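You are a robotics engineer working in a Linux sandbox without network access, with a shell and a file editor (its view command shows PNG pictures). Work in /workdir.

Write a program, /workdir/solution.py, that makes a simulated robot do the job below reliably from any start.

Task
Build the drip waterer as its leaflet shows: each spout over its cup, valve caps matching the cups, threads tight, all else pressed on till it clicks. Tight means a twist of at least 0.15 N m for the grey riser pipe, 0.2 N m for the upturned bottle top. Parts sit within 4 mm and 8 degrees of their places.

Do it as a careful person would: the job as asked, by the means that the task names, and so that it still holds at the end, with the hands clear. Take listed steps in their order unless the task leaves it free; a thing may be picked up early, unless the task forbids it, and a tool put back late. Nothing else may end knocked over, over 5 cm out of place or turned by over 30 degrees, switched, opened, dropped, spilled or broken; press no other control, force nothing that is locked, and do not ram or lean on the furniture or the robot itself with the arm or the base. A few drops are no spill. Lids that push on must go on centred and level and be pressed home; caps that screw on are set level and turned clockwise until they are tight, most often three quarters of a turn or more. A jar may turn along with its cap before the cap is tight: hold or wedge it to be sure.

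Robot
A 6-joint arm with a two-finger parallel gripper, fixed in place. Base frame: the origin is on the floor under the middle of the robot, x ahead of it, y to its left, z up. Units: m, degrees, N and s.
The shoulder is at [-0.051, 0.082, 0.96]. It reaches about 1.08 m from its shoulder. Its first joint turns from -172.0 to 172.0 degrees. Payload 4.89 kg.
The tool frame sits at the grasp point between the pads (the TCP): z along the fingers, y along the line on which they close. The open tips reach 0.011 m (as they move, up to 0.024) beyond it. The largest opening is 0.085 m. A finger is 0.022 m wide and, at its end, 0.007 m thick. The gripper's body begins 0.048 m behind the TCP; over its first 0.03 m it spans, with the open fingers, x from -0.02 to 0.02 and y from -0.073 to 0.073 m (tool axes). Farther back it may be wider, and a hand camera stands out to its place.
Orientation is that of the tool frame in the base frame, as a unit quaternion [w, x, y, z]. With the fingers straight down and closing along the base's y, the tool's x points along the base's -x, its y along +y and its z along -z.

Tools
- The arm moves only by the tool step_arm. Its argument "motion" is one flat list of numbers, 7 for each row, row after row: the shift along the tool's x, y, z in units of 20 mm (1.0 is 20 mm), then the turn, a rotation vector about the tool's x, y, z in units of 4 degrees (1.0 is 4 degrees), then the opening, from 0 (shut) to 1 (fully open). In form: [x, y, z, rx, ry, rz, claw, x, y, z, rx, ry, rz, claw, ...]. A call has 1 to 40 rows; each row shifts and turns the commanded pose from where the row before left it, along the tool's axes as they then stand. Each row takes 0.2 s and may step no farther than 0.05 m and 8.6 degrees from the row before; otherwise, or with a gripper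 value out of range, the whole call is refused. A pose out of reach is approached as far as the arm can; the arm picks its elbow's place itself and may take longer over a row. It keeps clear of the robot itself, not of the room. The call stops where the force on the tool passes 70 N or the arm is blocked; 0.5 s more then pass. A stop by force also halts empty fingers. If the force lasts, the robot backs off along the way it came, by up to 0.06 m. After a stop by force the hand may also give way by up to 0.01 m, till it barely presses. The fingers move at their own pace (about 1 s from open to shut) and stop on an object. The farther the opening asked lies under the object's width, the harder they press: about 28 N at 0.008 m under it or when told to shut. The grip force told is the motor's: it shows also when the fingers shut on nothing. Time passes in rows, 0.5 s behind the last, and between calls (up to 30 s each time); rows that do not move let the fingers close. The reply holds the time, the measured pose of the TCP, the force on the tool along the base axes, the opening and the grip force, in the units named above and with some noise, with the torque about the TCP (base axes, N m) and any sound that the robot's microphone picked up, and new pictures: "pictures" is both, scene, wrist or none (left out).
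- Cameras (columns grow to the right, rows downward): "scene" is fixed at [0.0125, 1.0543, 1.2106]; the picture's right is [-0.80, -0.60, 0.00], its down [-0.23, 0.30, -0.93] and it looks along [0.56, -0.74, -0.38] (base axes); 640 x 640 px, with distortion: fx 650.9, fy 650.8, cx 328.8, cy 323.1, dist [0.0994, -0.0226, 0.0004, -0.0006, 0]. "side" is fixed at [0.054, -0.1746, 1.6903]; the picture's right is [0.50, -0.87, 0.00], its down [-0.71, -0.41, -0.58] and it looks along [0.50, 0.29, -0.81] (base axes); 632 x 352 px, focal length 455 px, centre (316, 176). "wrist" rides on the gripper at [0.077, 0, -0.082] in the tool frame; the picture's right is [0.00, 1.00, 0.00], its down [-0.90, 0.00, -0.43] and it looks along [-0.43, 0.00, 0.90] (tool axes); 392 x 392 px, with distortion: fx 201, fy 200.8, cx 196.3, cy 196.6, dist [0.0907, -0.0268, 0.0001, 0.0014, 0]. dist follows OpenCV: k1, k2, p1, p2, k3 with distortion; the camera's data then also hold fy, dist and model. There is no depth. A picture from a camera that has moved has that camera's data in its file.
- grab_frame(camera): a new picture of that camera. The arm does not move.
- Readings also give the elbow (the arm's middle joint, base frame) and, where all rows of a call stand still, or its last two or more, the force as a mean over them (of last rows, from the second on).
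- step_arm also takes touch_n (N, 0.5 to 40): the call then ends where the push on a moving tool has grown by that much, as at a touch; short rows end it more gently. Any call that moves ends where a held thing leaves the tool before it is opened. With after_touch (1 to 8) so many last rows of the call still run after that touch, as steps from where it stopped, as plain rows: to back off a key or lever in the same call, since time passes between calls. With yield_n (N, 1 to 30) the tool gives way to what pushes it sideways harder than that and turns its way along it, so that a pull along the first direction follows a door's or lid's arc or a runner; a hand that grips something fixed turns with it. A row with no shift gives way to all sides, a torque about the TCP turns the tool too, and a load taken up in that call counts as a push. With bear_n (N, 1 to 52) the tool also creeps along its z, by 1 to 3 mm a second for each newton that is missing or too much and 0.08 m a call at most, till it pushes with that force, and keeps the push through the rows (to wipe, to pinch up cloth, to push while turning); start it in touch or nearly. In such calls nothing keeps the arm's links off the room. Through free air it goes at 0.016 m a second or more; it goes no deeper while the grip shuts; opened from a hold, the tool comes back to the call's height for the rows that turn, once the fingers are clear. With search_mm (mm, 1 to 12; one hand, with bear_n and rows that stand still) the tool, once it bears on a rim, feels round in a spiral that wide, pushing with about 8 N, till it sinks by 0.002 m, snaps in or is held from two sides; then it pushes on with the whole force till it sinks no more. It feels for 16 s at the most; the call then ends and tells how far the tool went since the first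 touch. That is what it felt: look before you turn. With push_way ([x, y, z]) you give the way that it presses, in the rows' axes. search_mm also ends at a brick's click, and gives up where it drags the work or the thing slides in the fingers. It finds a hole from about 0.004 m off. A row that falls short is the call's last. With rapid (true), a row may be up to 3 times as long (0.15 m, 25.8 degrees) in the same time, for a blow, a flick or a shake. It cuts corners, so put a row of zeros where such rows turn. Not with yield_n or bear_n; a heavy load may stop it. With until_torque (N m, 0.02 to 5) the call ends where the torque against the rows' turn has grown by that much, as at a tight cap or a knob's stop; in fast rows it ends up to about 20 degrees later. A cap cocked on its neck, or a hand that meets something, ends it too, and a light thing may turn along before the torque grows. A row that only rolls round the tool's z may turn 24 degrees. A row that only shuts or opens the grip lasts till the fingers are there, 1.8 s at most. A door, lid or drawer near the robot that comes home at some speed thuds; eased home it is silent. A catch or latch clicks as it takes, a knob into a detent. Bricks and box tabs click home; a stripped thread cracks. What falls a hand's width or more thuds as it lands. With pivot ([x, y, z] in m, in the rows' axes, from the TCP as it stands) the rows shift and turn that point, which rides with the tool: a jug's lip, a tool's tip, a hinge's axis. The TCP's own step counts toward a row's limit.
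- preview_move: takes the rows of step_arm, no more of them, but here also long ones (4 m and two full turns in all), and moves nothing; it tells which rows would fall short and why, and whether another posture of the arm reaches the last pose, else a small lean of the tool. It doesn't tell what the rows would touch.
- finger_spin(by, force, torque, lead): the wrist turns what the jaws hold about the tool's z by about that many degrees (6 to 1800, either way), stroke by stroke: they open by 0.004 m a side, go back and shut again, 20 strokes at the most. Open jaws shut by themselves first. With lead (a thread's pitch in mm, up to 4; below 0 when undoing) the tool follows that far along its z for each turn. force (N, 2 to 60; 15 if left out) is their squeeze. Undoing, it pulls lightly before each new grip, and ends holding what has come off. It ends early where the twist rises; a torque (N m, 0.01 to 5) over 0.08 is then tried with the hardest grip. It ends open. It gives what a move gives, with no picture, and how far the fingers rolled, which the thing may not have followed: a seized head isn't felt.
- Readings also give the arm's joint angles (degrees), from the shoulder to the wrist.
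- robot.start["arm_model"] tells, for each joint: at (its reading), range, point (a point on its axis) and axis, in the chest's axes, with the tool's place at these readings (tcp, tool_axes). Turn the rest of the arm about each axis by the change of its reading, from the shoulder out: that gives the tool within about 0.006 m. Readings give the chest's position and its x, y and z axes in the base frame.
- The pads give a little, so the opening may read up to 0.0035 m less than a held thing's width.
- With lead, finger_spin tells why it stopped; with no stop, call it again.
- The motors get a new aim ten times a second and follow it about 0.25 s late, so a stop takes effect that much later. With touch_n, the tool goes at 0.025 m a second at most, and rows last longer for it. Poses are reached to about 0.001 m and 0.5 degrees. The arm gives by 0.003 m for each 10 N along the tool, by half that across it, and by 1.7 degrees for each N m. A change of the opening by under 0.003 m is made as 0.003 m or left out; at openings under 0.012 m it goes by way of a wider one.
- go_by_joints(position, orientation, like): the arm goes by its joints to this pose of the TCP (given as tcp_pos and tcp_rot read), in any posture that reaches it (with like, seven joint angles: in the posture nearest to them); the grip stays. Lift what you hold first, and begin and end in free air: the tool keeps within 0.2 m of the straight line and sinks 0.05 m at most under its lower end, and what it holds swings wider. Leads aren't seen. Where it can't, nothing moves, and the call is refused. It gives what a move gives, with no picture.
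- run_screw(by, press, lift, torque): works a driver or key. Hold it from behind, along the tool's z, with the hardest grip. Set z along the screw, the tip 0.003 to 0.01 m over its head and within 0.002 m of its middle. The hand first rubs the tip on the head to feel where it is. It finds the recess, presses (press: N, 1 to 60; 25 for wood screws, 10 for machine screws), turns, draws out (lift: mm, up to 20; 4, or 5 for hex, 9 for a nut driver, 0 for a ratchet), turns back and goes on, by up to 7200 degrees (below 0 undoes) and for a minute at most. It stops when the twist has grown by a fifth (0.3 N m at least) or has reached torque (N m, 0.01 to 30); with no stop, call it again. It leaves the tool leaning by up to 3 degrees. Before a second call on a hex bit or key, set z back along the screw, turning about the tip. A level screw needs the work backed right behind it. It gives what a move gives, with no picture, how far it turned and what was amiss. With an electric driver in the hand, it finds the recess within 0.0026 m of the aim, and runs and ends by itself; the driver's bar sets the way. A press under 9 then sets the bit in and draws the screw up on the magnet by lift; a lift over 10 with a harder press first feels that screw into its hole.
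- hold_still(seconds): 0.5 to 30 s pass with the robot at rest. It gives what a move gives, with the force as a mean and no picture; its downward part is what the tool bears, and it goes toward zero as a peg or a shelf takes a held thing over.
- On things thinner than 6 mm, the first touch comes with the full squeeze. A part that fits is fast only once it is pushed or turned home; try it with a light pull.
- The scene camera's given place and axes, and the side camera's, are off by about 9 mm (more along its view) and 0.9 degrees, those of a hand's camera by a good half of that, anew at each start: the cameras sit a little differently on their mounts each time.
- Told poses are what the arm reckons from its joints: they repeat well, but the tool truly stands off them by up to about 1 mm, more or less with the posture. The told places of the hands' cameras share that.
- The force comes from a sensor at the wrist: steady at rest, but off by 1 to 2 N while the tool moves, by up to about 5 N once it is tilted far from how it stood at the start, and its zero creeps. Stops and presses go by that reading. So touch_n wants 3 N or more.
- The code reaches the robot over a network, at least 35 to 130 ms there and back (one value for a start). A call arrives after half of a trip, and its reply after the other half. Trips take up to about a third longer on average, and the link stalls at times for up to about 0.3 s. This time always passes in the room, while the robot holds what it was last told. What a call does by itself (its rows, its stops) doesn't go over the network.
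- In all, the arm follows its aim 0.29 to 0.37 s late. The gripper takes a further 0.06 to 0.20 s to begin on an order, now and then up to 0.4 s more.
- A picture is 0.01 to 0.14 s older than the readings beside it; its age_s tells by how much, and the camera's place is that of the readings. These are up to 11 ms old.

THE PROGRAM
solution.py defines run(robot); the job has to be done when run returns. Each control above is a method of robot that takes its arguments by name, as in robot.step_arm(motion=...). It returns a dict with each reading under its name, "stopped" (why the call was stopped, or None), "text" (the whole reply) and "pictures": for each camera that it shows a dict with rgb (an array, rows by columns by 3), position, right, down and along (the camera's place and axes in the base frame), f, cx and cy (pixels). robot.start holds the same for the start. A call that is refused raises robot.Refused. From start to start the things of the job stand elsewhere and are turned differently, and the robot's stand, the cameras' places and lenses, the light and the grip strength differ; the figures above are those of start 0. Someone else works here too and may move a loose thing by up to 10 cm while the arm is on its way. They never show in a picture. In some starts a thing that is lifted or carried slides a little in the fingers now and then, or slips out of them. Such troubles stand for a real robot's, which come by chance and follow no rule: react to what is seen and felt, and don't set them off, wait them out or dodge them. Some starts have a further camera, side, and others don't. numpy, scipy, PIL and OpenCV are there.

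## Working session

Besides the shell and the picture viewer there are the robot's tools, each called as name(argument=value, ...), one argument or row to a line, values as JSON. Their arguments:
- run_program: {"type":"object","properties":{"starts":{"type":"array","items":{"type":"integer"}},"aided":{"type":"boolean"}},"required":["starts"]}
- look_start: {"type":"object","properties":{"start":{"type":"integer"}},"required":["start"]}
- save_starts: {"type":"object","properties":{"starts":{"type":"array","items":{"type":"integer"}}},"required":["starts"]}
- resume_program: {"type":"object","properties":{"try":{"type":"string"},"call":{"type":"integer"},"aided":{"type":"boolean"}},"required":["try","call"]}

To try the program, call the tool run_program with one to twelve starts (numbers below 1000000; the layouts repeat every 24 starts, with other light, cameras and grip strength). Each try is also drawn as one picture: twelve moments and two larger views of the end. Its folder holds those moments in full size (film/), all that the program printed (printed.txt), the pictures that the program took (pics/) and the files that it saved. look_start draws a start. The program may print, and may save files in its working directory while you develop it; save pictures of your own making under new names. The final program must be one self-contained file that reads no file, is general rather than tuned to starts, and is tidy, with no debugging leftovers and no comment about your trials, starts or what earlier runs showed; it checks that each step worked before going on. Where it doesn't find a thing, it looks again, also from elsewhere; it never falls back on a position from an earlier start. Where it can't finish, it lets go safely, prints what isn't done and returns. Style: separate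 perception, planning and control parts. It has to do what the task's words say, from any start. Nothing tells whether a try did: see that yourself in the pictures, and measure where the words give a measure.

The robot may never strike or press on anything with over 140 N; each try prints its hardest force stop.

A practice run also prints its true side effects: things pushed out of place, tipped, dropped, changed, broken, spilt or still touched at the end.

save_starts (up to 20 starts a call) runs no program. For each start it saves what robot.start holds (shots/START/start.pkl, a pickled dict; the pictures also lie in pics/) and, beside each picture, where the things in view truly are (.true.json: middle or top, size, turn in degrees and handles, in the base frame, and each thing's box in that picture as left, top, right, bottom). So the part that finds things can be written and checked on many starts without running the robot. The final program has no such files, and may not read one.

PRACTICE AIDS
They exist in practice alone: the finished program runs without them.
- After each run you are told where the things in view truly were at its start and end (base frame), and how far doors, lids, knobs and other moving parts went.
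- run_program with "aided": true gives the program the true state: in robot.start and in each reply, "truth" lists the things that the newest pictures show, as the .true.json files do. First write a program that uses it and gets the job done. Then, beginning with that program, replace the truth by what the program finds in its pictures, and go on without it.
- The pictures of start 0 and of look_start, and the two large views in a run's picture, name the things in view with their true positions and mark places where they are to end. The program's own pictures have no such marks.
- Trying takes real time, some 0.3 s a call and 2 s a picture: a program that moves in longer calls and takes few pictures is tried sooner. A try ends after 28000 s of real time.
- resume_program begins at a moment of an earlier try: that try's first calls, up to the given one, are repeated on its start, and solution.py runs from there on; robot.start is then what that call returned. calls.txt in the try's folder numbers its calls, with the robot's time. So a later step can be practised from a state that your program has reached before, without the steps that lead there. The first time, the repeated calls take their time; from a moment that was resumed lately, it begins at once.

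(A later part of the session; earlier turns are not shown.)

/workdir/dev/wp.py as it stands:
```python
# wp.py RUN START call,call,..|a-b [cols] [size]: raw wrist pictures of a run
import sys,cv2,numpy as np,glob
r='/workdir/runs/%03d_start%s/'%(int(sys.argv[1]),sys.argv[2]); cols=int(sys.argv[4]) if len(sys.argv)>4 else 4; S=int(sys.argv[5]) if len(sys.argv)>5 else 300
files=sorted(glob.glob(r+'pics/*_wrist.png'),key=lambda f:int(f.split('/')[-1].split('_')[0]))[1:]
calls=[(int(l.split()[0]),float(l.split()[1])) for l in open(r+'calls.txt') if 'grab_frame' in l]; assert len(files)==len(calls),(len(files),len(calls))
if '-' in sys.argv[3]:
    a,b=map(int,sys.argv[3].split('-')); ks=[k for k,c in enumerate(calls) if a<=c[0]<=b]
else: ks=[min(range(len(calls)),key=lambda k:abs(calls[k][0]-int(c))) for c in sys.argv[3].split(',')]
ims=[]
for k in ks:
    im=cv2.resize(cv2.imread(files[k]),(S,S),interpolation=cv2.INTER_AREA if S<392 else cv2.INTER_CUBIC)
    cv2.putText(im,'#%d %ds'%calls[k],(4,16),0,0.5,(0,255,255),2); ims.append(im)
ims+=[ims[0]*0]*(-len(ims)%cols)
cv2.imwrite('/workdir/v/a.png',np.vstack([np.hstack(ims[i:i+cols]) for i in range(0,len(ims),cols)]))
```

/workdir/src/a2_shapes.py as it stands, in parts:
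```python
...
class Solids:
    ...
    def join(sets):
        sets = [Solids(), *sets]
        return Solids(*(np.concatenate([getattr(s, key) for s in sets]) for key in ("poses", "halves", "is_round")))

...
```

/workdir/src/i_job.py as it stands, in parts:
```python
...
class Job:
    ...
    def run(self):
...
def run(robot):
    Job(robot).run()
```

run_program(
  starts=[192,193,194,195,196,197,198,199,200,201,202,203],
)

```text
start 192: the program ran to its end; ended at 1276 s after 640 calls; force stops 0; side effects: none; picture: runs/047_start192/film.png
truly, at the start (base frame, m): slate waterer base middle [0.62, 0.204, 0.749], turned -92.0 degrees; red succulent cup middle [0.406, -0.097, 0.757], turned 76.0 degrees; orange strainer middle [0.645, 0.45, 0.74], turned -66.0 degrees; blue succulent cup middle [0.413, 0.014, 0.757], turned -83.0 degrees; white succulent cup middle [0.418, 0.495, 0.757], turned -23.0 degrees; yellow succulent cup middle [0.529, 0.538, 0.757], turned -82.0 degrees; blue valve cap middle [0.5, 0.162, 0.73], turned -142.0 degrees; yellow valve cap middle [0.359, 0.239, 0.73], turned -57.0 degrees; copper spout middle [0.619, -0.139, 0.787], turned 160.0 degrees; copper spout middle [0.562, -0.119, 0.787], turned 160.0 degrees; copper spout middle [0.675, -0.16, 0.787], turned 160.0 degrees; white valve cap middle [0.458, 0.239, 0.73], turned 160.0 degrees; copper spout middle [0.732, -0.18, 0.787], turned 160.0 degrees; black drain cap middle [0.4, 0.162, 0.73], turned -84.0 degrees; grey riser pipe middle [0.465, 0.345, 0.735], turned -44.0 degrees; red valve cap middle [0.422, 0.088, 0.73], turned 96.0 degrees
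truly, at the end (base frame, m): slate waterer base middle [0.62, 0.204, 0.749], turned -92.0 degrees; red succulent cup middle [0.575, 0.296, 0.775], turned -151.0 degrees; orange strainer middle [0.683, 0.367, 0.87], turned -105.0 degrees; blue succulent cup middle [0.569, 0.147, 0.775], turned -153.0 degrees; white succulent cup middle [0.565, 0.071, 0.775], turned -156.0 degrees; yellow succulent cup middle [0.573, 0.222, 0.775], turned -152.0 degrees; blue valve cap middle [0.675, 0.147, 0.776], turned -164.0 degrees; yellow valve cap middle [0.677, 0.222, 0.775], turned -64.0 degrees; copper spout middle [0.608, 0.149, 0.82], turned -92.0 degrees; copper spout middle [0.605, 0.074, 0.82], turned -92.0 degrees; copper spout middle [0.611, 0.224, 0.82], turned -91.0 degrees; white valve cap middle [0.671, 0.072, 0.775], turned 149.0 degrees; copper spout middle [0.614, 0.299, 0.82], turned -92.0 degrees; black drain cap middle [0.669, 0.024, 0.774], turned -94.0 degrees; grey riser pipe middle [0.683, 0.367, 0.819], turned 140.0 degrees; red valve cap middle [0.68, 0.297, 0.775], turned 123.0 degrees
The waterer is built.

start 193: the program ran to its end; ended at 1440 s after 720 calls; force stops 0; side effects: none; picture: runs/047_start193/film.png
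truly, at the start (base frame, m): slate waterer base middle [0.651, 0.246, 0.749], turned -91.0 degrees; red succulent cup middle [0.522, -0.132, 0.757], turned -153.0 degrees; orange strainer middle [0.429, 0.573, 0.74], turned 70.0 degrees; blue succulent cup middle [0.449, 0.191, 0.757], turned 63.0 degrees; white succulent cup middle [0.466, 0.458, 0.757], turned -97.0 degrees; yellow succulent cup middle [0.512, 0.581, 0.757], turned -143.0 degrees; blue valve cap middle [0.441, 0.681, 0.73], turned 64.0 degrees; yellow valve cap middle [0.852, 0.271, 0.73], turned -131.0 degrees; copper spout middle [0.727, -0.105, 0.787], turned 148.0 degrees; copper spout middle [0.676, -0.073, 0.787], turned 148.0 degrees; copper spout middle [0.777, -0.137, 0.787], turned 148.0 degrees; white valve cap middle [0.462, 0.291, 0.73], turned -9.0 degrees; copper spout middle [0.828, -0.169, 0.787], turned 148.0 degrees; black drain cap middle [0.814, 0.192, 0.73], turned 52.0 degrees; grey riser pipe middle [0.593, 0.544, 0.735], turned 68.0 degrees; red valve cap middle [0.781, 0.254, 0.73], turned -118.0 degrees
truly, at the end (base frame, m): slate waterer base middle [0.652, 0.247, 0.749], turned -91.0 degrees; red succulent cup middle [0.603, 0.339, 0.775], turned -152.0 degrees; orange strainer middle [0.712, 0.41, 0.87], turned 44.0 degrees; blue succulent cup middle [0.601, 0.188, 0.775], turned -153.0 degrees; white succulent cup middle [0.6, 0.113, 0.775], turned -151.0 degrees; yellow succulent cup middle [0.603, 0.263, 0.775], turned -151.0 degrees; blue valve cap middle [0.707, 0.19, 0.775], turned 6.0 degrees; yellow valve cap middle [0.708, 0.265, 0.775], turned -148.0 degrees; copper spout middle [0.64, 0.192, 0.82], turned -91.0 degrees; copper spout middle [0.639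, 0.117, 0.82], turned -92.0 degrees; copper spout middle [0.642, 0.267, 0.82], turned -91.0 degrees; white valve cap middle [0.705, 0.115, 0.775], turned -31.0 degrees; copper spout middle [0.643, 0.342, 0.82], turned -91.0 degrees; black drain cap middle [0.704, 0.067, 0.774], turned 171.0 degrees; grey riser pipe middle [0.711, 0.41, 0.819], turned -174.0 degrees; red valve cap middle [0.71, 0.34, 0.775], turned -117.0 degrees
drain cap: the fingers did not get hold of it
drain cap: it is not there to be pressed
The waterer is built.

start 194: the program ran to its end; ended at 1256 s after 621 calls; force stops 0; side effects: none; picture: runs/047_start194/film.png
truly, at the start (base frame, m): slate waterer base middle [0.618, 0.296, 0.749], turned -83.0 degrees; red succulent cup middle [0.447, 0.191, 0.757], turned -38.0 degrees; orange strainer middle [0.502, 0.607, 0.728], turned -98.0 degrees; blue succulent cup middle [0.515, -0.005, 0.757], turned 77.0 degrees; white succulent cup middle [0.448, 0.535, 0.757], turned 58.0 degrees; yellow succulent cup middle [0.439, 0.369, 0.757], turned 142.0 degrees; blue valve cap middle [0.621, 0.709, 0.73], turned 19.0 degrees; yellow valve cap middle [0.413, 0.03, 0.73], turned 16.0 degrees; copper spout middle [0.699, -0.033, 0.787], turned 164.0 degrees; copper spout middle [0.642, -0.016, 0.787], turned 164.0 degrees; copper spout middle [0.757, -0.05, 0.787], turned 164.0 degrees; white valve cap middle [0.835, 0.296, 0.73], turned 113.0 degrees; copper spout middle [0.814, -0.067, 0.787], turned 164.0 degrees; black drain cap middle [0.418, 0.095, 0.73], turned 8.0 degrees; grey riser pipe middle [0.463, 0.701, 0.735], turned -86.0 degrees; red valve cap middle [0.764, 0.312, 0.73], turned -146.0 degrees
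truly, at the end (base frame, m): slate waterer base middle [0.618, 0.296, 0.749], turned -83.0 degrees; red succulent cup middle [0.558, 0.38, 0.775], turned -144.0 degrees; orange strainer middle [0.654, 0.466, 0.87], turned -94.0 degrees; blue succulent cup middle [0.577, 0.23, 0.775], turned -141.0 degrees; white succulent cup middle [0.586, 0.156, 0.775], turned -143.0 degrees; yellow succulent cup middle [0.567, 0.305, 0.775], turned -141.0 degrees; blue valve cap middle [0.681, 0.248, 0.775], turned -33.0 degrees; yellow valve cap middle [0.671, 0.323, 0.775], turned 63.0 degrees; copper spout middle [0.615, 0.24, 0.82], turned -83.0 degrees; copper spout middle [0.624, 0.165, 0.82], turned -83.0 degrees; copper spout middle [0.605, 0.314, 0.82], turned -82.0 degrees; white valve cap middle [0.691, 0.174, 0.775], turned 105.0 degrees; copper spout middle [0.596, 0.388, 0.82], turned -82.0 degrees; black drain cap middle [0.697, 0.126, 0.774], turned 29.0 degrees; grey riser pipe middle [0.653, 0.467, 0.819], turned -34.0 degrees; red valve cap middle [0.662, 0.397, 0.775], turned -138.0 degrees
The waterer is built.

start 195: the program ran to its end; ended at 1600 s after 807 calls; force stops 0; side effects: none; picture: runs/047_start195/film.png
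truly, at the start (base frame, m): slate waterer base middle [0.478, 0.182, 0.749], turned -99.0 degrees; red succulent cup middle [0.274, 0.09, 0.757], turned 148.0 degrees; orange strainer middle [0.563, 0.423, 0.74], turned -29.0 degrees; blue succulent cup middle [0.337, -0.154, 0.757], turned -119.0 degrees; white succulent cup middle [0.299, 0.384, 0.757], turned 46.0 degrees; yellow succulent cup middle [0.485, 0.572, 0.757], turned -93.0 degrees; blue valve cap middle [0.262, 0.173, 0.73], turned 18.0 degrees; yellow valve cap middle [0.276, 0.263, 0.73], turned 123.0 degrees; copper spout middle [0.532, -0.142, 0.787], turned -175.0 degrees; copper spout middle [0.472, -0.147, 0.787], turned -175.0 degrees; copper spout middle [0.591, -0.136, 0.787], turned -175.0 degrees; white valve cap middle [0.32, -0.036, 0.73], turned -82.0 degrees; copper spout middle [0.651, -0.131, 0.787], turned -175.0 degrees; black drain cap middle [0.277, -0.073, 0.73], turned -93.0 degrees; grey riser pipe middle [0.433, 0.473, 0.735], turned 178.0 degrees; red valve cap middle [0.625, 0.179, 0.73], turned -15.0 degrees
truly, at the end (base frame, m): slate waterer base middle [0.478, 0.182, 0.749], turned -99.0 degrees; red succulent cup middle [0.443, 0.278, 0.775], turned -157.0 degrees; orange strainer middle [0.558, 0.337, 0.87], turned -42.0 degrees; blue succulent cup middle [0.42, 0.131, 0.775], turned -159.0 degrees; white succulent cup middle [0.409, 0.057, 0.775], turned -161.0 degrees; yellow succulent cup middle [0.431, 0.205, 0.775], turned -158.0 degrees; blue valve cap middle [0.525, 0.12, 0.775], turned -5.0 degrees; yellow valve cap middle [0.536, 0.194, 0.775], turned 109.0 degrees; copper spout middle [0.459, 0.13, 0.82], turned -99.0 degrees; copper spout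 middle [0.448, 0.055, 0.82], turned -98.0 degrees; copper spout middle [0.471, 0.204, 0.82], turned -99.0 degrees; white valve cap middle [0.514, 0.046, 0.775], turned -49.0 degrees; copper spout middle [0.482, 0.278, 0.82], turned -99.0 degrees; black drain cap middle [0.507, -0.002, 0.774], turned -44.0 degrees; grey riser pipe middle [0.558, 0.337, 0.819], turned 114.0 degrees; red valve cap middle [0.548, 0.268, 0.775], turned 4.0 degrees
yellow cup: it slipped out of the fingers
drain cap: it slipped out of the fingers
riser pipe: the fingers met something
riser pipe: the fingers met something
The waterer is built.

start 196: the program ran to its end; ended at 1213 s after 623 calls; force stops 0; side effects: none; picture: runs/047_start196/film.png
truly, at the start (base frame, m): slate waterer base middle [0.565, 0.172, 0.749], turned -91.0 degrees; red succulent cup middle [0.384, -0.074, 0.757], turned 145.0 degrees; orange strainer middle [0.591, 0.618, 0.74], turned -124.0 degrees; blue succulent cup middle [0.373, -0.209, 0.757], turned 94.0 degrees; white succulent cup middle [0.454, 0.448, 0.757], turned -6.0 degrees; yellow succulent cup middle [0.358, 0.534, 0.757], turned -177.0 degrees; blue valve cap middle [0.45, 0.308, 0.73], turned 25.0 degrees; yellow valve cap middle [0.754, 0.176, 0.73], turned -148.0 degrees; copper spout middle [0.56, -0.174, 0.787], turned 165.0 degrees; copper spout middle [0.502, -0.158, 0.787], turned 165.0 degrees; copper spout middle [0.618, -0.189, 0.787], turned 165.0 degrees; white valve cap middle [0.376, 0.242, 0.73], turned 111.0 degrees; copper spout middle [0.676, -0.205, 0.787], turned 165.0 degrees; black drain cap middle [0.388, 0.357, 0.73], turned 24.0 degrees; grey riser pipe middle [0.501, 0.516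, 0.775], turned -59.0 degrees; red valve cap middle [0.433, 0.2, 0.73], turned -89.0 degrees
truly, at the end (base frame, m): slate waterer base middle [0.565, 0.172, 0.749], turned -91.0 degrees; red succulent cup middle [0.518, 0.263, 0.775], turned -151.0 degrees; orange strainer middle [0.625, 0.335, 0.87], turned -162.0 degrees; blue succulent cup middle [0.513, 0.114, 0.775], turned -151.0 degrees; white succulent cup middle [0.512, 0.039, 0.775], turned -153.0 degrees; yellow succulent cup middle [0.515, 0.189, 0.775], turned -151.0 degrees; blue valve cap middle [0.62, 0.115, 0.776], turned 7.0 degrees; yellow valve cap middle [0.622, 0.19, 0.775], turned 177.0 degrees; copper spout middle [0.554, 0.117, 0.82], turned -92.0 degrees; copper spout middle [0.552, 0.042, 0.82], turned -91.0 degrees; copper spout middle [0.555, 0.192, 0.82], turned -92.0 degrees; white valve cap middle [0.618, 0.04, 0.775], turned 72.0 degrees; copper spout middle [0.557, 0.267, 0.82], turned -91.0 degrees; black drain cap middle [0.617, -0.008, 0.774], turned -11.0 degrees; grey riser pipe middle [0.625, 0.335, 0.819], turned -80.0 degrees; red valve cap middle [0.624, 0.265, 0.775], turned -92.0 degrees
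The waterer is built.

start 197: the program ran to its end; ended at 1429 s after 706 calls; force stops 0; side effects: none; picture: runs/047_start197/film.png
truly, at the start (base frame, m): slate waterer base middle [0.665, 0.255, 0.749], turned -87.0 degrees; red succulent cup middle [0.547, -0.015, 0.757], turned 21.0 degrees; orange strainer middle [0.673, 0.638, 0.745], turned -170.0 degrees; blue succulent cup middle [0.497, 0.135, 0.757], turned -40.0 degrees; white succulent cup middle [0.46, 0.302, 0.757], turned 63.0 degrees; yellow succulent cup middle [0.447, 0.593, 0.757], turned -126.0 degrees; blue valve cap middle [0.53, 0.416, 0.73], turned 48.0 degrees; yellow valve cap middle [0.486, 0.475, 0.73], turned -163.0 degrees; copper spout middle [0.762, -0.11, 0.787], turned 176.0 degrees; copper spout middle [0.702, -0.106, 0.787], turned 176.0 degrees; copper spout middle [0.822, -0.114, 0.787], turned 176.0 degrees; white valve cap middle [0.446, 0.406, 0.73], turned -20.0 degrees; copper spout middle [0.882, -0.118, 0.787], turned 176.0 degrees; black drain cap middle [0.539, 0.212, 0.73], turned -67.0 degrees; grey riser pipe middle [0.596, 0.571, 0.735], turned 62.0 degrees; red valve cap middle [0.537, 0.342, 0.73], turned -146.0 degrees
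truly, at the end (base frame, m): slate waterer base middle [0.665, 0.255, 0.749], turned -87.0 degrees; red succulent cup middle [0.612, 0.343, 0.775], turned -146.0 degrees; orange strainer middle [0.714, 0.422, 0.87], turned -143.0 degrees; blue succulent cup middle [0.618, 0.194, 0.775], turned -149.0 degrees; white succulent cup middle [0.621, 0.118, 0.775], turned -147.0 degrees; yellow succulent cup middle [0.615, 0.268, 0.775], turned -145.0 degrees; blue valve cap middle [0.723, 0.202, 0.775], turned 21.0 degrees; yellow valve cap middle [0.72, 0.277, 0.775], turned -178.0 degrees; copper spout middle [0.654, 0.274, 0.82], turned -87.0 degrees; copper spout middle [0.65, 0.349, 0.82], turned -87.0 degrees; copper spout middle [0.657, 0.199, 0.82], turned -87.0 degrees; white valve cap middle [0.727, 0.127, 0.775], turned -49.0 degrees; copper spout middle [0.66, 0.124, 0.82], turned -87.0 degrees; black drain cap middle [0.729, 0.08, 0.774], turned -78.0 degrees; grey riser pipe middle [0.714, 0.422, 0.819], turned -166.0 degrees; red valve cap middle [0.717, 0.352, 0.775], turned -100.0 degrees
The waterer is built.

start 198: the program ran to its end; ended at 1322 s after 682 calls; force stops 0; side effects: none; picture: runs/047_start198/film.png
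truly, at the start (base frame, m): slate waterer base middle [0.706, 0.287, 0.749], turned -91.0 degrees; red succulent cup middle [0.952, 0.109, 0.757], turned 7.0 degrees; orange strainer middle [0.592, 0.658, 0.74], turned -17.0 degrees; blue succulent cup middle [0.55, 0.246, 0.757], turned 120.0 degrees; white succulent cup middle [0.661, 0.561, 0.757], turned -11.0 degrees; yellow succulent cup middle [0.517, 0.629, 0.757], turned -80.0 degrees; blue valve cap middle [0.516, 0.151, 0.73], turned 16.0 degrees; yellow valve cap middle [0.545, 0.051, 0.73], turned -23.0 degrees; copper spout middle [0.692, -0.056, 0.787], turned 159.0 degrees; copper spout middle [0.636, -0.034, 0.787], turned 159.0 degrees; copper spout middle [0.748, -0.077, 0.787], turned 159.0 degrees; white valve cap middle [0.586, 0.603, 0.73], turned 50.0 degrees; copper spout middle [0.804, -0.099, 0.787], turned 159.0 degrees; black drain cap middle [0.838, 0.227, 0.73], turned -15.0 degrees; grey riser pipe middle [0.499, 0.388, 0.735], turned -38.0 degrees; red valve cap middle [0.588, 0.441, 0.73], turned 64.0 degrees
truly, at the end (base frame, m): slate waterer base middle [0.706, 0.287, 0.749], turned -91.0 degrees; red succulent cup middle [0.658, 0.378, 0.775], turned -151.0 degrees; orange strainer middle [0.764, 0.451, 0.87], turned -48.0 degrees; blue succulent cup middle [0.656, 0.228, 0.775], turned -149.0 degrees; white succulent cup middle [0.656, 0.153, 0.775], turned -153.0 degrees; yellow succulent cup middle [0.657, 0.303, 0.775], turned -150.0 degrees; blue valve cap middle [0.762, 0.231, 0.775], turned 29.0 degrees; yellow valve cap middle [0.763, 0.306, 0.775], turned 5.0 degrees; copper spout middle [0.695, 0.232, 0.82], turned -91.0 degrees; copper spout middle [0.695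, 0.157, 0.82], turned -90.0 degrees; copper spout middle [0.696, 0.307, 0.82], turned -91.0 degrees; white valve cap middle [0.761, 0.156, 0.775], turned 4.0 degrees; copper spout middle [0.697, 0.382, 0.82], turned -90.0 degrees; black drain cap middle [0.761, 0.108, 0.774], turned -44.0 degrees; grey riser pipe middle [0.764, 0.451, 0.819], turned 173.0 degrees; red valve cap middle [0.763, 0.381, 0.775], turned 44.0 degrees
white cup: it is no longer where it was
The waterer is built.

start 199: the program ran to its end; ended at 1261 s after 644 calls; force stops 0; side effects: none; picture: runs/047_start199/film.png
truly, at the start (base frame, m): slate waterer base middle [0.555, 0.25, 0.749], turned -90.0 degrees; red succulent cup middle [0.317, 0.05, 0.757], turned -80.0 degrees; orange strainer middle [0.476, 0.531, 0.74], turned 138.0 degrees; blue succulent cup middle [0.389, -0.126, 0.757], turned 25.0 degrees; white succulent cup middle [0.462, 0.601, 0.757], turned 1.0 degrees; yellow succulent cup middle [0.338, 0.47, 0.757], turned 172.0 degrees; blue valve cap middle [0.412, 0.39, 0.73], turned 173.0 degrees; yellow valve cap middle [0.424, 0.045, 0.73], turned -125.0 degrees; copper spout middle [0.582, -0.123, 0.787], turned -150.0 degrees; copper spout middle [0.53, -0.153, 0.787], turned -150.0 degrees; copper spout middle [0.635, -0.094, 0.787], turned -150.0 degrees; white valve cap middle [0.749, 0.288, 0.73], turned 64.0 degrees; copper spout middle [0.687, -0.064, 0.787], turned -150.0 degrees; black drain cap middle [0.395, 0.136, 0.73], turned 71.0 degrees; grey riser pipe middle [0.394, 0.279, 0.735], turned 164.0 degrees; red valve cap middle [0.418, 0.207, 0.73], turned -156.0 degrees
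truly, at the end (base frame, m): slate waterer base middle [0.555, 0.251, 0.749], turned -90.0 degrees; red succulent cup middle [0.504, 0.341, 0.775], turned -151.0 degrees; orange strainer middle [0.61, 0.415, 0.87], turned 115.0 degrees; blue succulent cup middle [0.505, 0.191, 0.775], turned -148.0 degrees; white succulent cup middle [0.506, 0.116, 0.775], turned -147.0 degrees; yellow succulent cup middle [0.505, 0.266, 0.775], turned -150.0 degrees; blue valve cap middle [0.611, 0.196, 0.775], turned 144.0 degrees; yellow valve cap middle [0.611, 0.271, 0.775], turned -98.0 degrees; copper spout middle [0.544, 0.195, 0.82], turned -89.0 degrees; copper spout middle [0.545, 0.121, 0.82], turned -90.0 degrees; copper spout middle [0.544, 0.27, 0.82], turned -89.0 degrees; white valve cap middle [0.611, 0.121, 0.775], turned 2.0 degrees; copper spout middle [0.544, 0.345, 0.82], turned -89.0 degrees; black drain cap middle [0.611, 0.073, 0.774], turned 75.0 degrees; grey riser pipe middle [0.61, 0.416, 0.819], turned -41.0 degrees; red valve cap middle [0.61, 0.346, 0.775], turned -156.0 degrees
red cup: it is no longer where it was
The waterer is built.

start 200: the program ran to its end; ended at 1219 s after 630 calls; force stops 0; side effects: none; picture: runs/047_start200/film.png
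truly, at the start (base frame, m): slate waterer base middle [0.705, 0.25, 0.749], turned -90.0 degrees; red succulent cup middle [0.531, 0.177, 0.757], turned 41.0 degrees; orange strainer middle [0.547, 0.447, 0.74], turned 20.0 degrees; blue succulent cup middle [0.502, -0.07, 0.757], turned -89.0 degrees; white succulent cup middle [0.487, 0.529, 0.757], turned 171.0 degrees; yellow succulent cup middle [0.673, 0.656, 0.757], turned 130.0 degrees; blue valve cap middle [0.505, 0.392, 0.73], turned 131.0 degrees; yellow valve cap middle [0.516, 0.046, 0.73], turned 9.0 degrees; copper spout middle [0.806, -0.1, 0.787], turned 175.0 degrees; copper spout middle [0.746, -0.095, 0.787], turned 175.0 degrees; copper spout middle [0.866, -0.105, 0.787], turned 175.0 degrees; white valve cap middle [0.577, 0.25, 0.73], turned 84.0 degrees; copper spout middle [0.925, -0.111, 0.787], turned 175.0 degrees; black drain cap middle [0.589, 0.44, 0.73], turned 104.0 degrees; grey riser pipe middle [0.589, 0.552, 0.735], turned -88.0 degrees; red valve cap middle [0.903, 0.224, 0.73], turned 46.0 degrees
truly, at the end (base frame, m): slate waterer base middle [0.705, 0.25, 0.749], turned -90.0 degrees; red succulent cup middle [0.656, 0.341, 0.775], turned -149.0 degrees; orange strainer middle [0.761, 0.416, 0.87], turned -2.0 degrees; blue succulent cup middle [0.655, 0.191, 0.775], turned -152.0 degrees; white succulent cup middle [0.656, 0.116, 0.775], turned -149.0 degrees; yellow succulent cup middle [0.655, 0.266, 0.775], turned -149.0 degrees; blue valve cap middle [0.761, 0.195, 0.775], turned 102.0 degrees; yellow valve cap middle [0.761, 0.27, 0.775], turned 40.0 degrees; copper spout middle [0.694, 0.271, 0.82], turned -91.0 degrees; copper spout middle [0.694,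 0.345, 0.82], turned -90.0 degrees; copper spout middle [0.694, 0.195, 0.82], turned -90.0 degrees; white valve cap middle [0.761, 0.12, 0.775], turned 66.0 degrees; copper spout middle [0.695, 0.121, 0.82], turned -90.0 degrees; black drain cap middle [0.761, 0.072, 0.774], turned 85.0 degrees; grey riser pipe middle [0.761, 0.415, 0.819], turned -60.0 degrees; red valve cap middle [0.761, 0.345, 0.775], turned 62.0 degrees
The waterer is built.

start 201: the program ran to its end; ended at 1335 s after 680 calls; force stops 0; side effects: none; picture: runs/047_start201/film.png
truly, at the start (base frame, m): slate waterer base middle [0.648, 0.169, 0.749], turned -92.0 degrees; red succulent cup middle [0.487, -0.084, 0.757], turned -81.0 degrees; orange strainer middle [0.56, 0.598, 0.74], turned -174.0 degrees; blue succulent cup middle [0.476, -0.194, 0.757], turned -115.0 degrees; white succulent cup middle [0.568, 0.491, 0.757], turned 126.0 degrees; yellow succulent cup middle [0.455, 0.559, 0.757], turned 80.0 degrees; blue valve cap middle [0.523, 0.409, 0.73], turned 176.0 degrees; yellow valve cap middle [0.821, 0.172, 0.73], turned 69.0 degrees; copper spout middle [0.692, -0.166, 0.787], turned -180.0 degrees; copper spout middle [0.632, -0.166, 0.787], turned -180.0 degrees; copper spout middle [0.752, -0.166, 0.787], turned -180.0 degrees; white valve cap middle [0.492, 0.267, 0.73], turned -8.0 degrees; copper spout middle [0.812, -0.165, 0.787], turned -180.0 degrees; black drain cap middle [0.405, 0.28, 0.73], turned -28.0 degrees; grey riser pipe middle [0.427, 0.343, 0.735], turned 8.0 degrees; red valve cap middle [0.479, 0.115, 0.73], turned 116.0 degrees
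truly, at the end (base frame, m): slate waterer base middle [0.648, 0.169, 0.749], turned -92.0 degrees; red succulent cup middle [0.603, 0.262, 0.775], turned -155.0 degrees; orange strainer middle [0.71, 0.332, 0.87], turned 149.0 degrees; blue succulent cup middle [0.596, 0.111, 0.775], turned -153.0 degrees; white succulent cup middle [0.592, 0.037, 0.775], turned -155.0 degrees; yellow succulent cup middle [0.599, 0.186, 0.775], turned -152.0 degrees; blue valve cap middle [0.702, 0.112, 0.775], turned 145.0 degrees; yellow valve cap middle [0.705, 0.187, 0.775], turned 65.0 degrees; copper spout middle [0.635, 0.115, 0.82], turned -92.0 degrees; copper spout middle [0.632, 0.04, 0.82], turned -92.0 degrees; copper spout middle [0.638, 0.189, 0.82], turned -90.0 degrees; white valve cap middle [0.699, 0.037, 0.775], turned -30.0 degrees; copper spout middle [0.641, 0.265, 0.82], turned -92.0 degrees; black drain cap middle [0.697, -0.011, 0.774], turned -47.0 degrees; grey riser pipe middle [0.711, 0.332, 0.819], turned 168.0 degrees; red valve cap middle [0.708, 0.262, 0.775], turned 128.0 degrees
white cup's spout: it slipped out of the fingers
The waterer is built.

start 202: the program ran to its end; ended at 1364 s after 721 calls; force stops 0; side effects: none; picture: runs/047_start202/film.png
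truly, at the start (base frame, m): slate waterer base middle [0.583, 0.233, 0.749], turned -95.0 degrees; red succulent cup middle [0.407, 0.098, 0.757], turned 136.0 degrees; orange strainer middle [0.463, 0.397, 0.74], turned -78.0 degrees; blue succulent cup middle [0.447, -0.116, 0.757], turned 114.0 degrees; white succulent cup middle [0.406, 0.522, 0.757], turned 152.0 degrees; yellow succulent cup middle [0.458, 0.62, 0.757], turned -169.0 degrees; blue valve cap middle [0.362, 0.285, 0.73], turned -25.0 degrees; yellow valve cap middle [0.401, 0.331, 0.73], turned 149.0 degrees; copper spout middle [0.613, -0.112, 0.787], turned -172.0 degrees; copper spout middle [0.553, -0.12, 0.787], turned -172.0 degrees; copper spout middle [0.672, -0.104, 0.787], turned -172.0 degrees; white valve cap middle [0.745, 0.263, 0.73], turned 48.0 degrees; copper spout middle [0.732, -0.095, 0.787], turned -172.0 degrees; black drain cap middle [0.779, 0.116, 0.73], turned 46.0 degrees; grey riser pipe middle [0.664, 0.48, 0.735], turned -27.0 degrees; red valve cap middle [0.413, 0.194, 0.73], turned 14.0 degrees
truly, at the end (base frame, m): slate waterer base middle [0.583, 0.233, 0.749], turned -95.0 degrees; red succulent cup middle [0.543, 0.328, 0.775], turned -155.0 degrees; blue succulent cup middle [0.529, 0.179, 0.775], turned -156.0 degrees; white succulent cup middle [0.523, 0.104, 0.775], turned -153.0 degrees; yellow succulent cup middle [0.535, 0.253, 0.775], turned -153.0 degrees; blue valve cap middle [0.634, 0.173, 0.775], turned -47.0 degrees; yellow valve cap middle [0.641, 0.248, 0.775], turned 125.0 degrees; copper spout middle [0.568, 0.179, 0.82], turned -95.0 degrees; copper spout middle [0.561, 0.104, 0.82], turned -95.0 degrees; copper spout middle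 [0.574, 0.254, 0.82], turned -95.0 degrees; white valve cap middle [0.627, 0.099, 0.775], turned 25.0 degrees; copper spout middle [0.581, 0.329, 0.82], turned -95.0 degrees; black drain cap middle [0.623, 0.051, 0.774], turned 43.0 degrees; grey riser pipe middle [0.654, 0.392, 0.819], turned -178.0 degrees; red valve cap middle [0.647, 0.323, 0.775], turned 21.0 degrees; upturned bottle top middle [0.654, 0.392, 0.925], turned -127.0 degrees
The waterer is built.

start 203: the program ran to its end; ended at 1567 s after 792 calls; force stops 0; side effects: none; picture: runs/047_start203/film.png
truly, at the start (base frame, m): slate waterer base middle [0.608, 0.197, 0.749], turned -91.0 degrees; red succulent cup middle [0.425, -0.087, 0.757], turned -178.0 degrees; orange strainer middle [0.358, 0.479, 0.74], turned -91.0 degrees; blue succulent cup middle [0.455, 0.09, 0.757], turned -88.0 degrees; white succulent cup middle [0.531, 0.479, 0.757], turned 10.0 degrees; yellow succulent cup middle [0.458, 0.238, 0.757], turned 64.0 degrees; blue valve cap middle [0.75, 0.155, 0.73], turned 160.0 degrees; yellow valve cap middle [0.355, 0.063, 0.73], turned -177.0 degrees; copper spout middle [0.574, -0.121, 0.787], turned 178.0 degrees; copper spout middle [0.514, -0.119, 0.787], turned 178.0 degrees; copper spout middle [0.634, -0.123, 0.787], turned 178.0 degrees; white valve cap middle [0.456, 0.022, 0.73], turned -75.0 degrees; copper spout middle [0.694, -0.125, 0.787], turned 178.0 degrees; black drain cap middle [0.793, 0.077, 0.73], turned 81.0 degrees; grey riser pipe middle [0.573, 0.584, 0.735], turned 95.0 degrees; red valve cap middle [0.438, 0.336, 0.73], turned -55.0 degrees
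truly, at the end (base frame, m): slate waterer base middle [0.609, 0.197, 0.749], turned -91.0 degrees; red succulent cup middle [0.561, 0.289, 0.775], turned -152.0 degrees; orange strainer middle [0.668, 0.36, 0.87], turned -141.0 degrees; blue succulent cup middle [0.558, 0.138, 0.775], turned -151.0 degrees; white succulent cup middle [0.556, 0.064, 0.775], turned -153.0 degrees; yellow succulent cup middle [0.559, 0.214, 0.775], turned -152.0 degrees; blue valve cap middle [0.663, 0.141, 0.775], turned 158.0 degrees; yellow valve cap middle [0.665, 0.216, 0.775], turned -155.0 degrees; copper spout middle [0.601, 0.293, 0.82], turned -92.0 degrees; copper spout middle [0.599, 0.218, 0.82], turned -92.0 degrees; copper spout middle [0.597, 0.142, 0.82], turned -90.0 degrees; white valve cap middle [0.661, 0.066, 0.775], turned -62.0 degrees; copper spout middle [0.595, 0.067, 0.82], turned -91.0 degrees; black drain cap middle [0.66, 0.018, 0.774], turned 82.0 degrees; grey riser pipe middle [0.669, 0.36, 0.819], turned 163.0 degrees; red valve cap middle [0.667, 0.29, 0.775], turned -71.0 degrees
red cup's spout: it slipped out of the fingers
red cup's spout: the arm finds no way there
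red cup's spout: it slipped out of the fingers
The waterer is built.
```

```bash
cd /workdir && ls runs/047_start202/film | head -20 && cat > dev/ends.py <<'E'
import sys,glob,cv2,numpy as np
ims=[]
for d in sorted(glob.glob('/workdir/runs/%03d_start*'%int(sys.argv[1]))):
    im=cv2.imread(d+'/film.png'); a=im[600:1000,120:520].copy()
    f=sorted(glob.glob(d+'/film/*'))
    cv2.putText(a,d[-3:],(4,20),0,0.7,(0,255,255),2); ims.append(cv2.resize(a,(320,320),interpolation=cv2.INTER_AREA))
ims+=[ims[0]*0]*(-len(ims)%4)
cv2.imwrite('/workdir/v/a.png',np.vstack([np.hstack(ims[i:i+4]) for i in range(0,len(ims),4)]))
E
python dev/ends.py 47
```

```text
00_0s.png
01_36s.png
02_97s.png
03_140s.png
04_197s.png
05_319s.png
06_443s.png
07_686s.png
08_805s.png
09_945s.png
10_1169s.png
11_1364s.png
```

View /workdir/runs/047_start202/film.png

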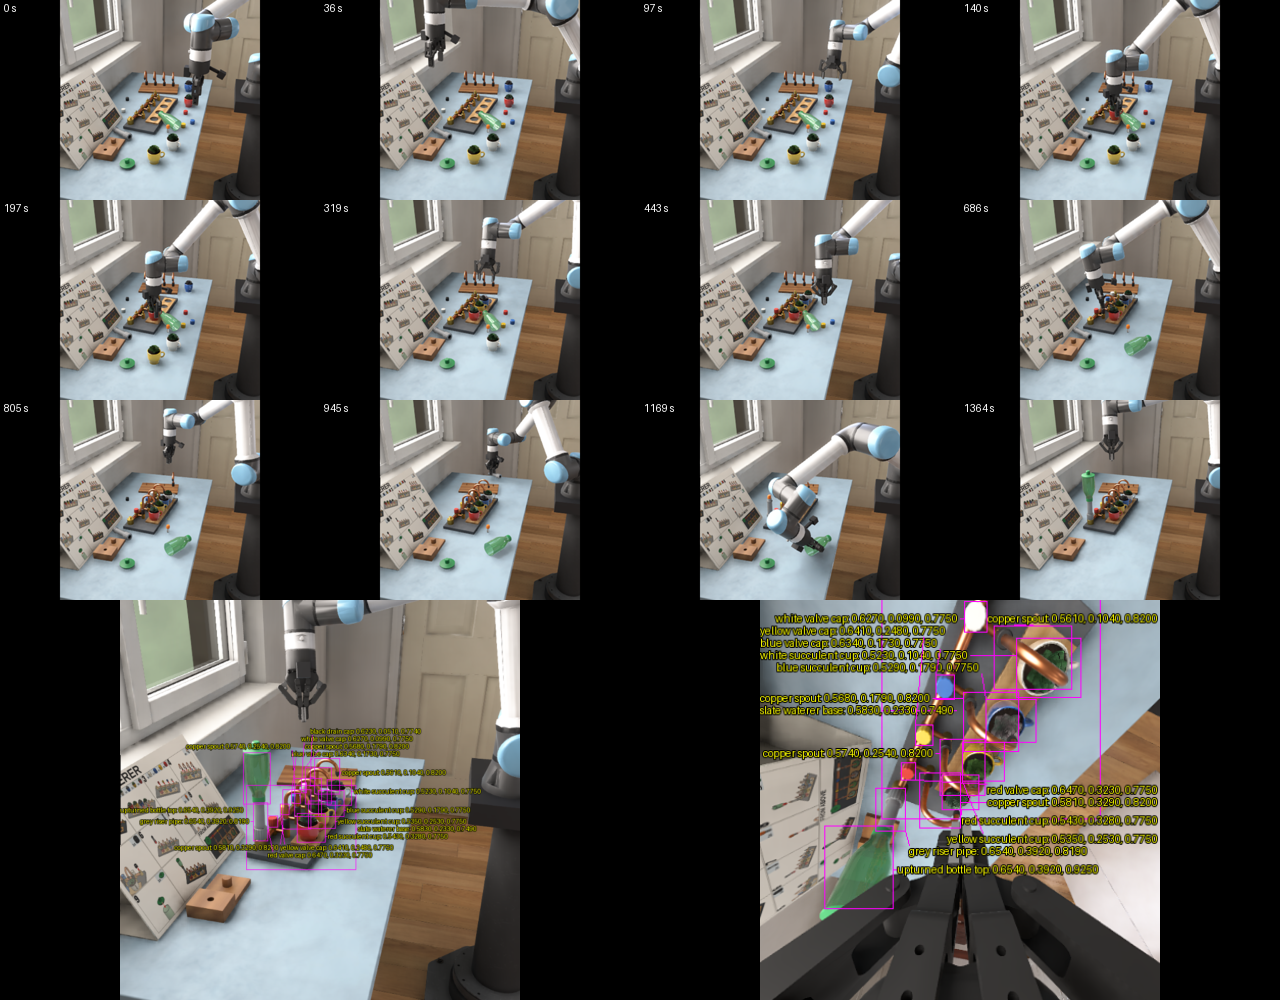

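View /workdir/v/a.png

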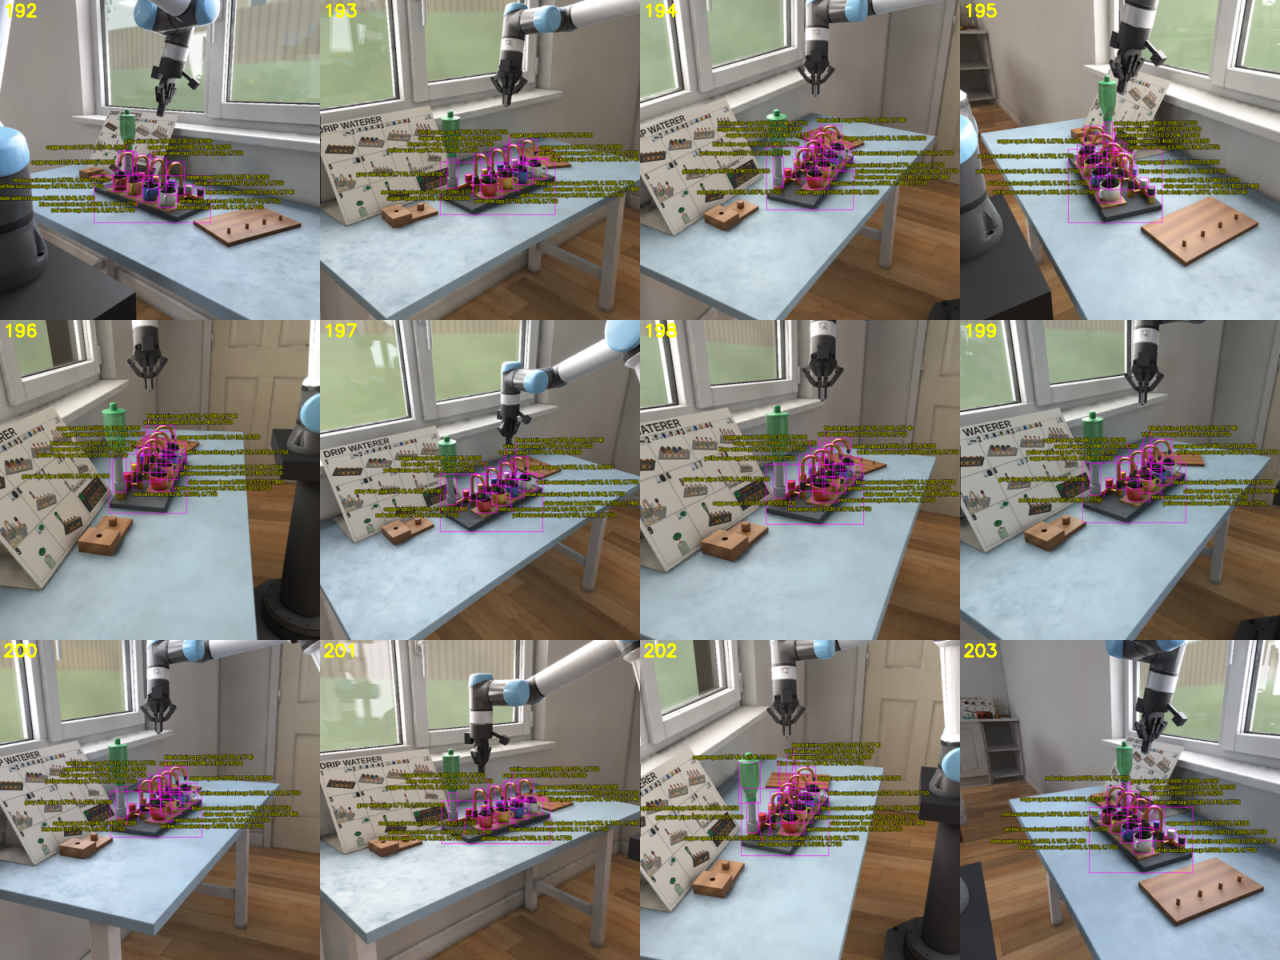

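```bash
cd /workdir && cp v/a.png v/ends.png && awk '$2>1090 && $2<1240 && /grab/ {printf "%s/%d ", $1,$2}' runs/047_start202/calls.txt; python - <<'E'
import subprocess
c=[l.split()[0] for l in open('/workdir/runs/047_start202/calls.txt') if 'grab' in l and 1110<float(l.split()[1])<1215]
subprocess.run(['python','dev/wp.py','47','202',','.join(c[:12]),'6','230'])
E
cp v/a.png v/b.png; cp v/ends.png v/a.png
```

```text
602/1100 605/1104 608/1109 611/1112 614/1117 621/1131 627/1146 630/1150 633/1155 636/1158 639/1162 646/1179 
```

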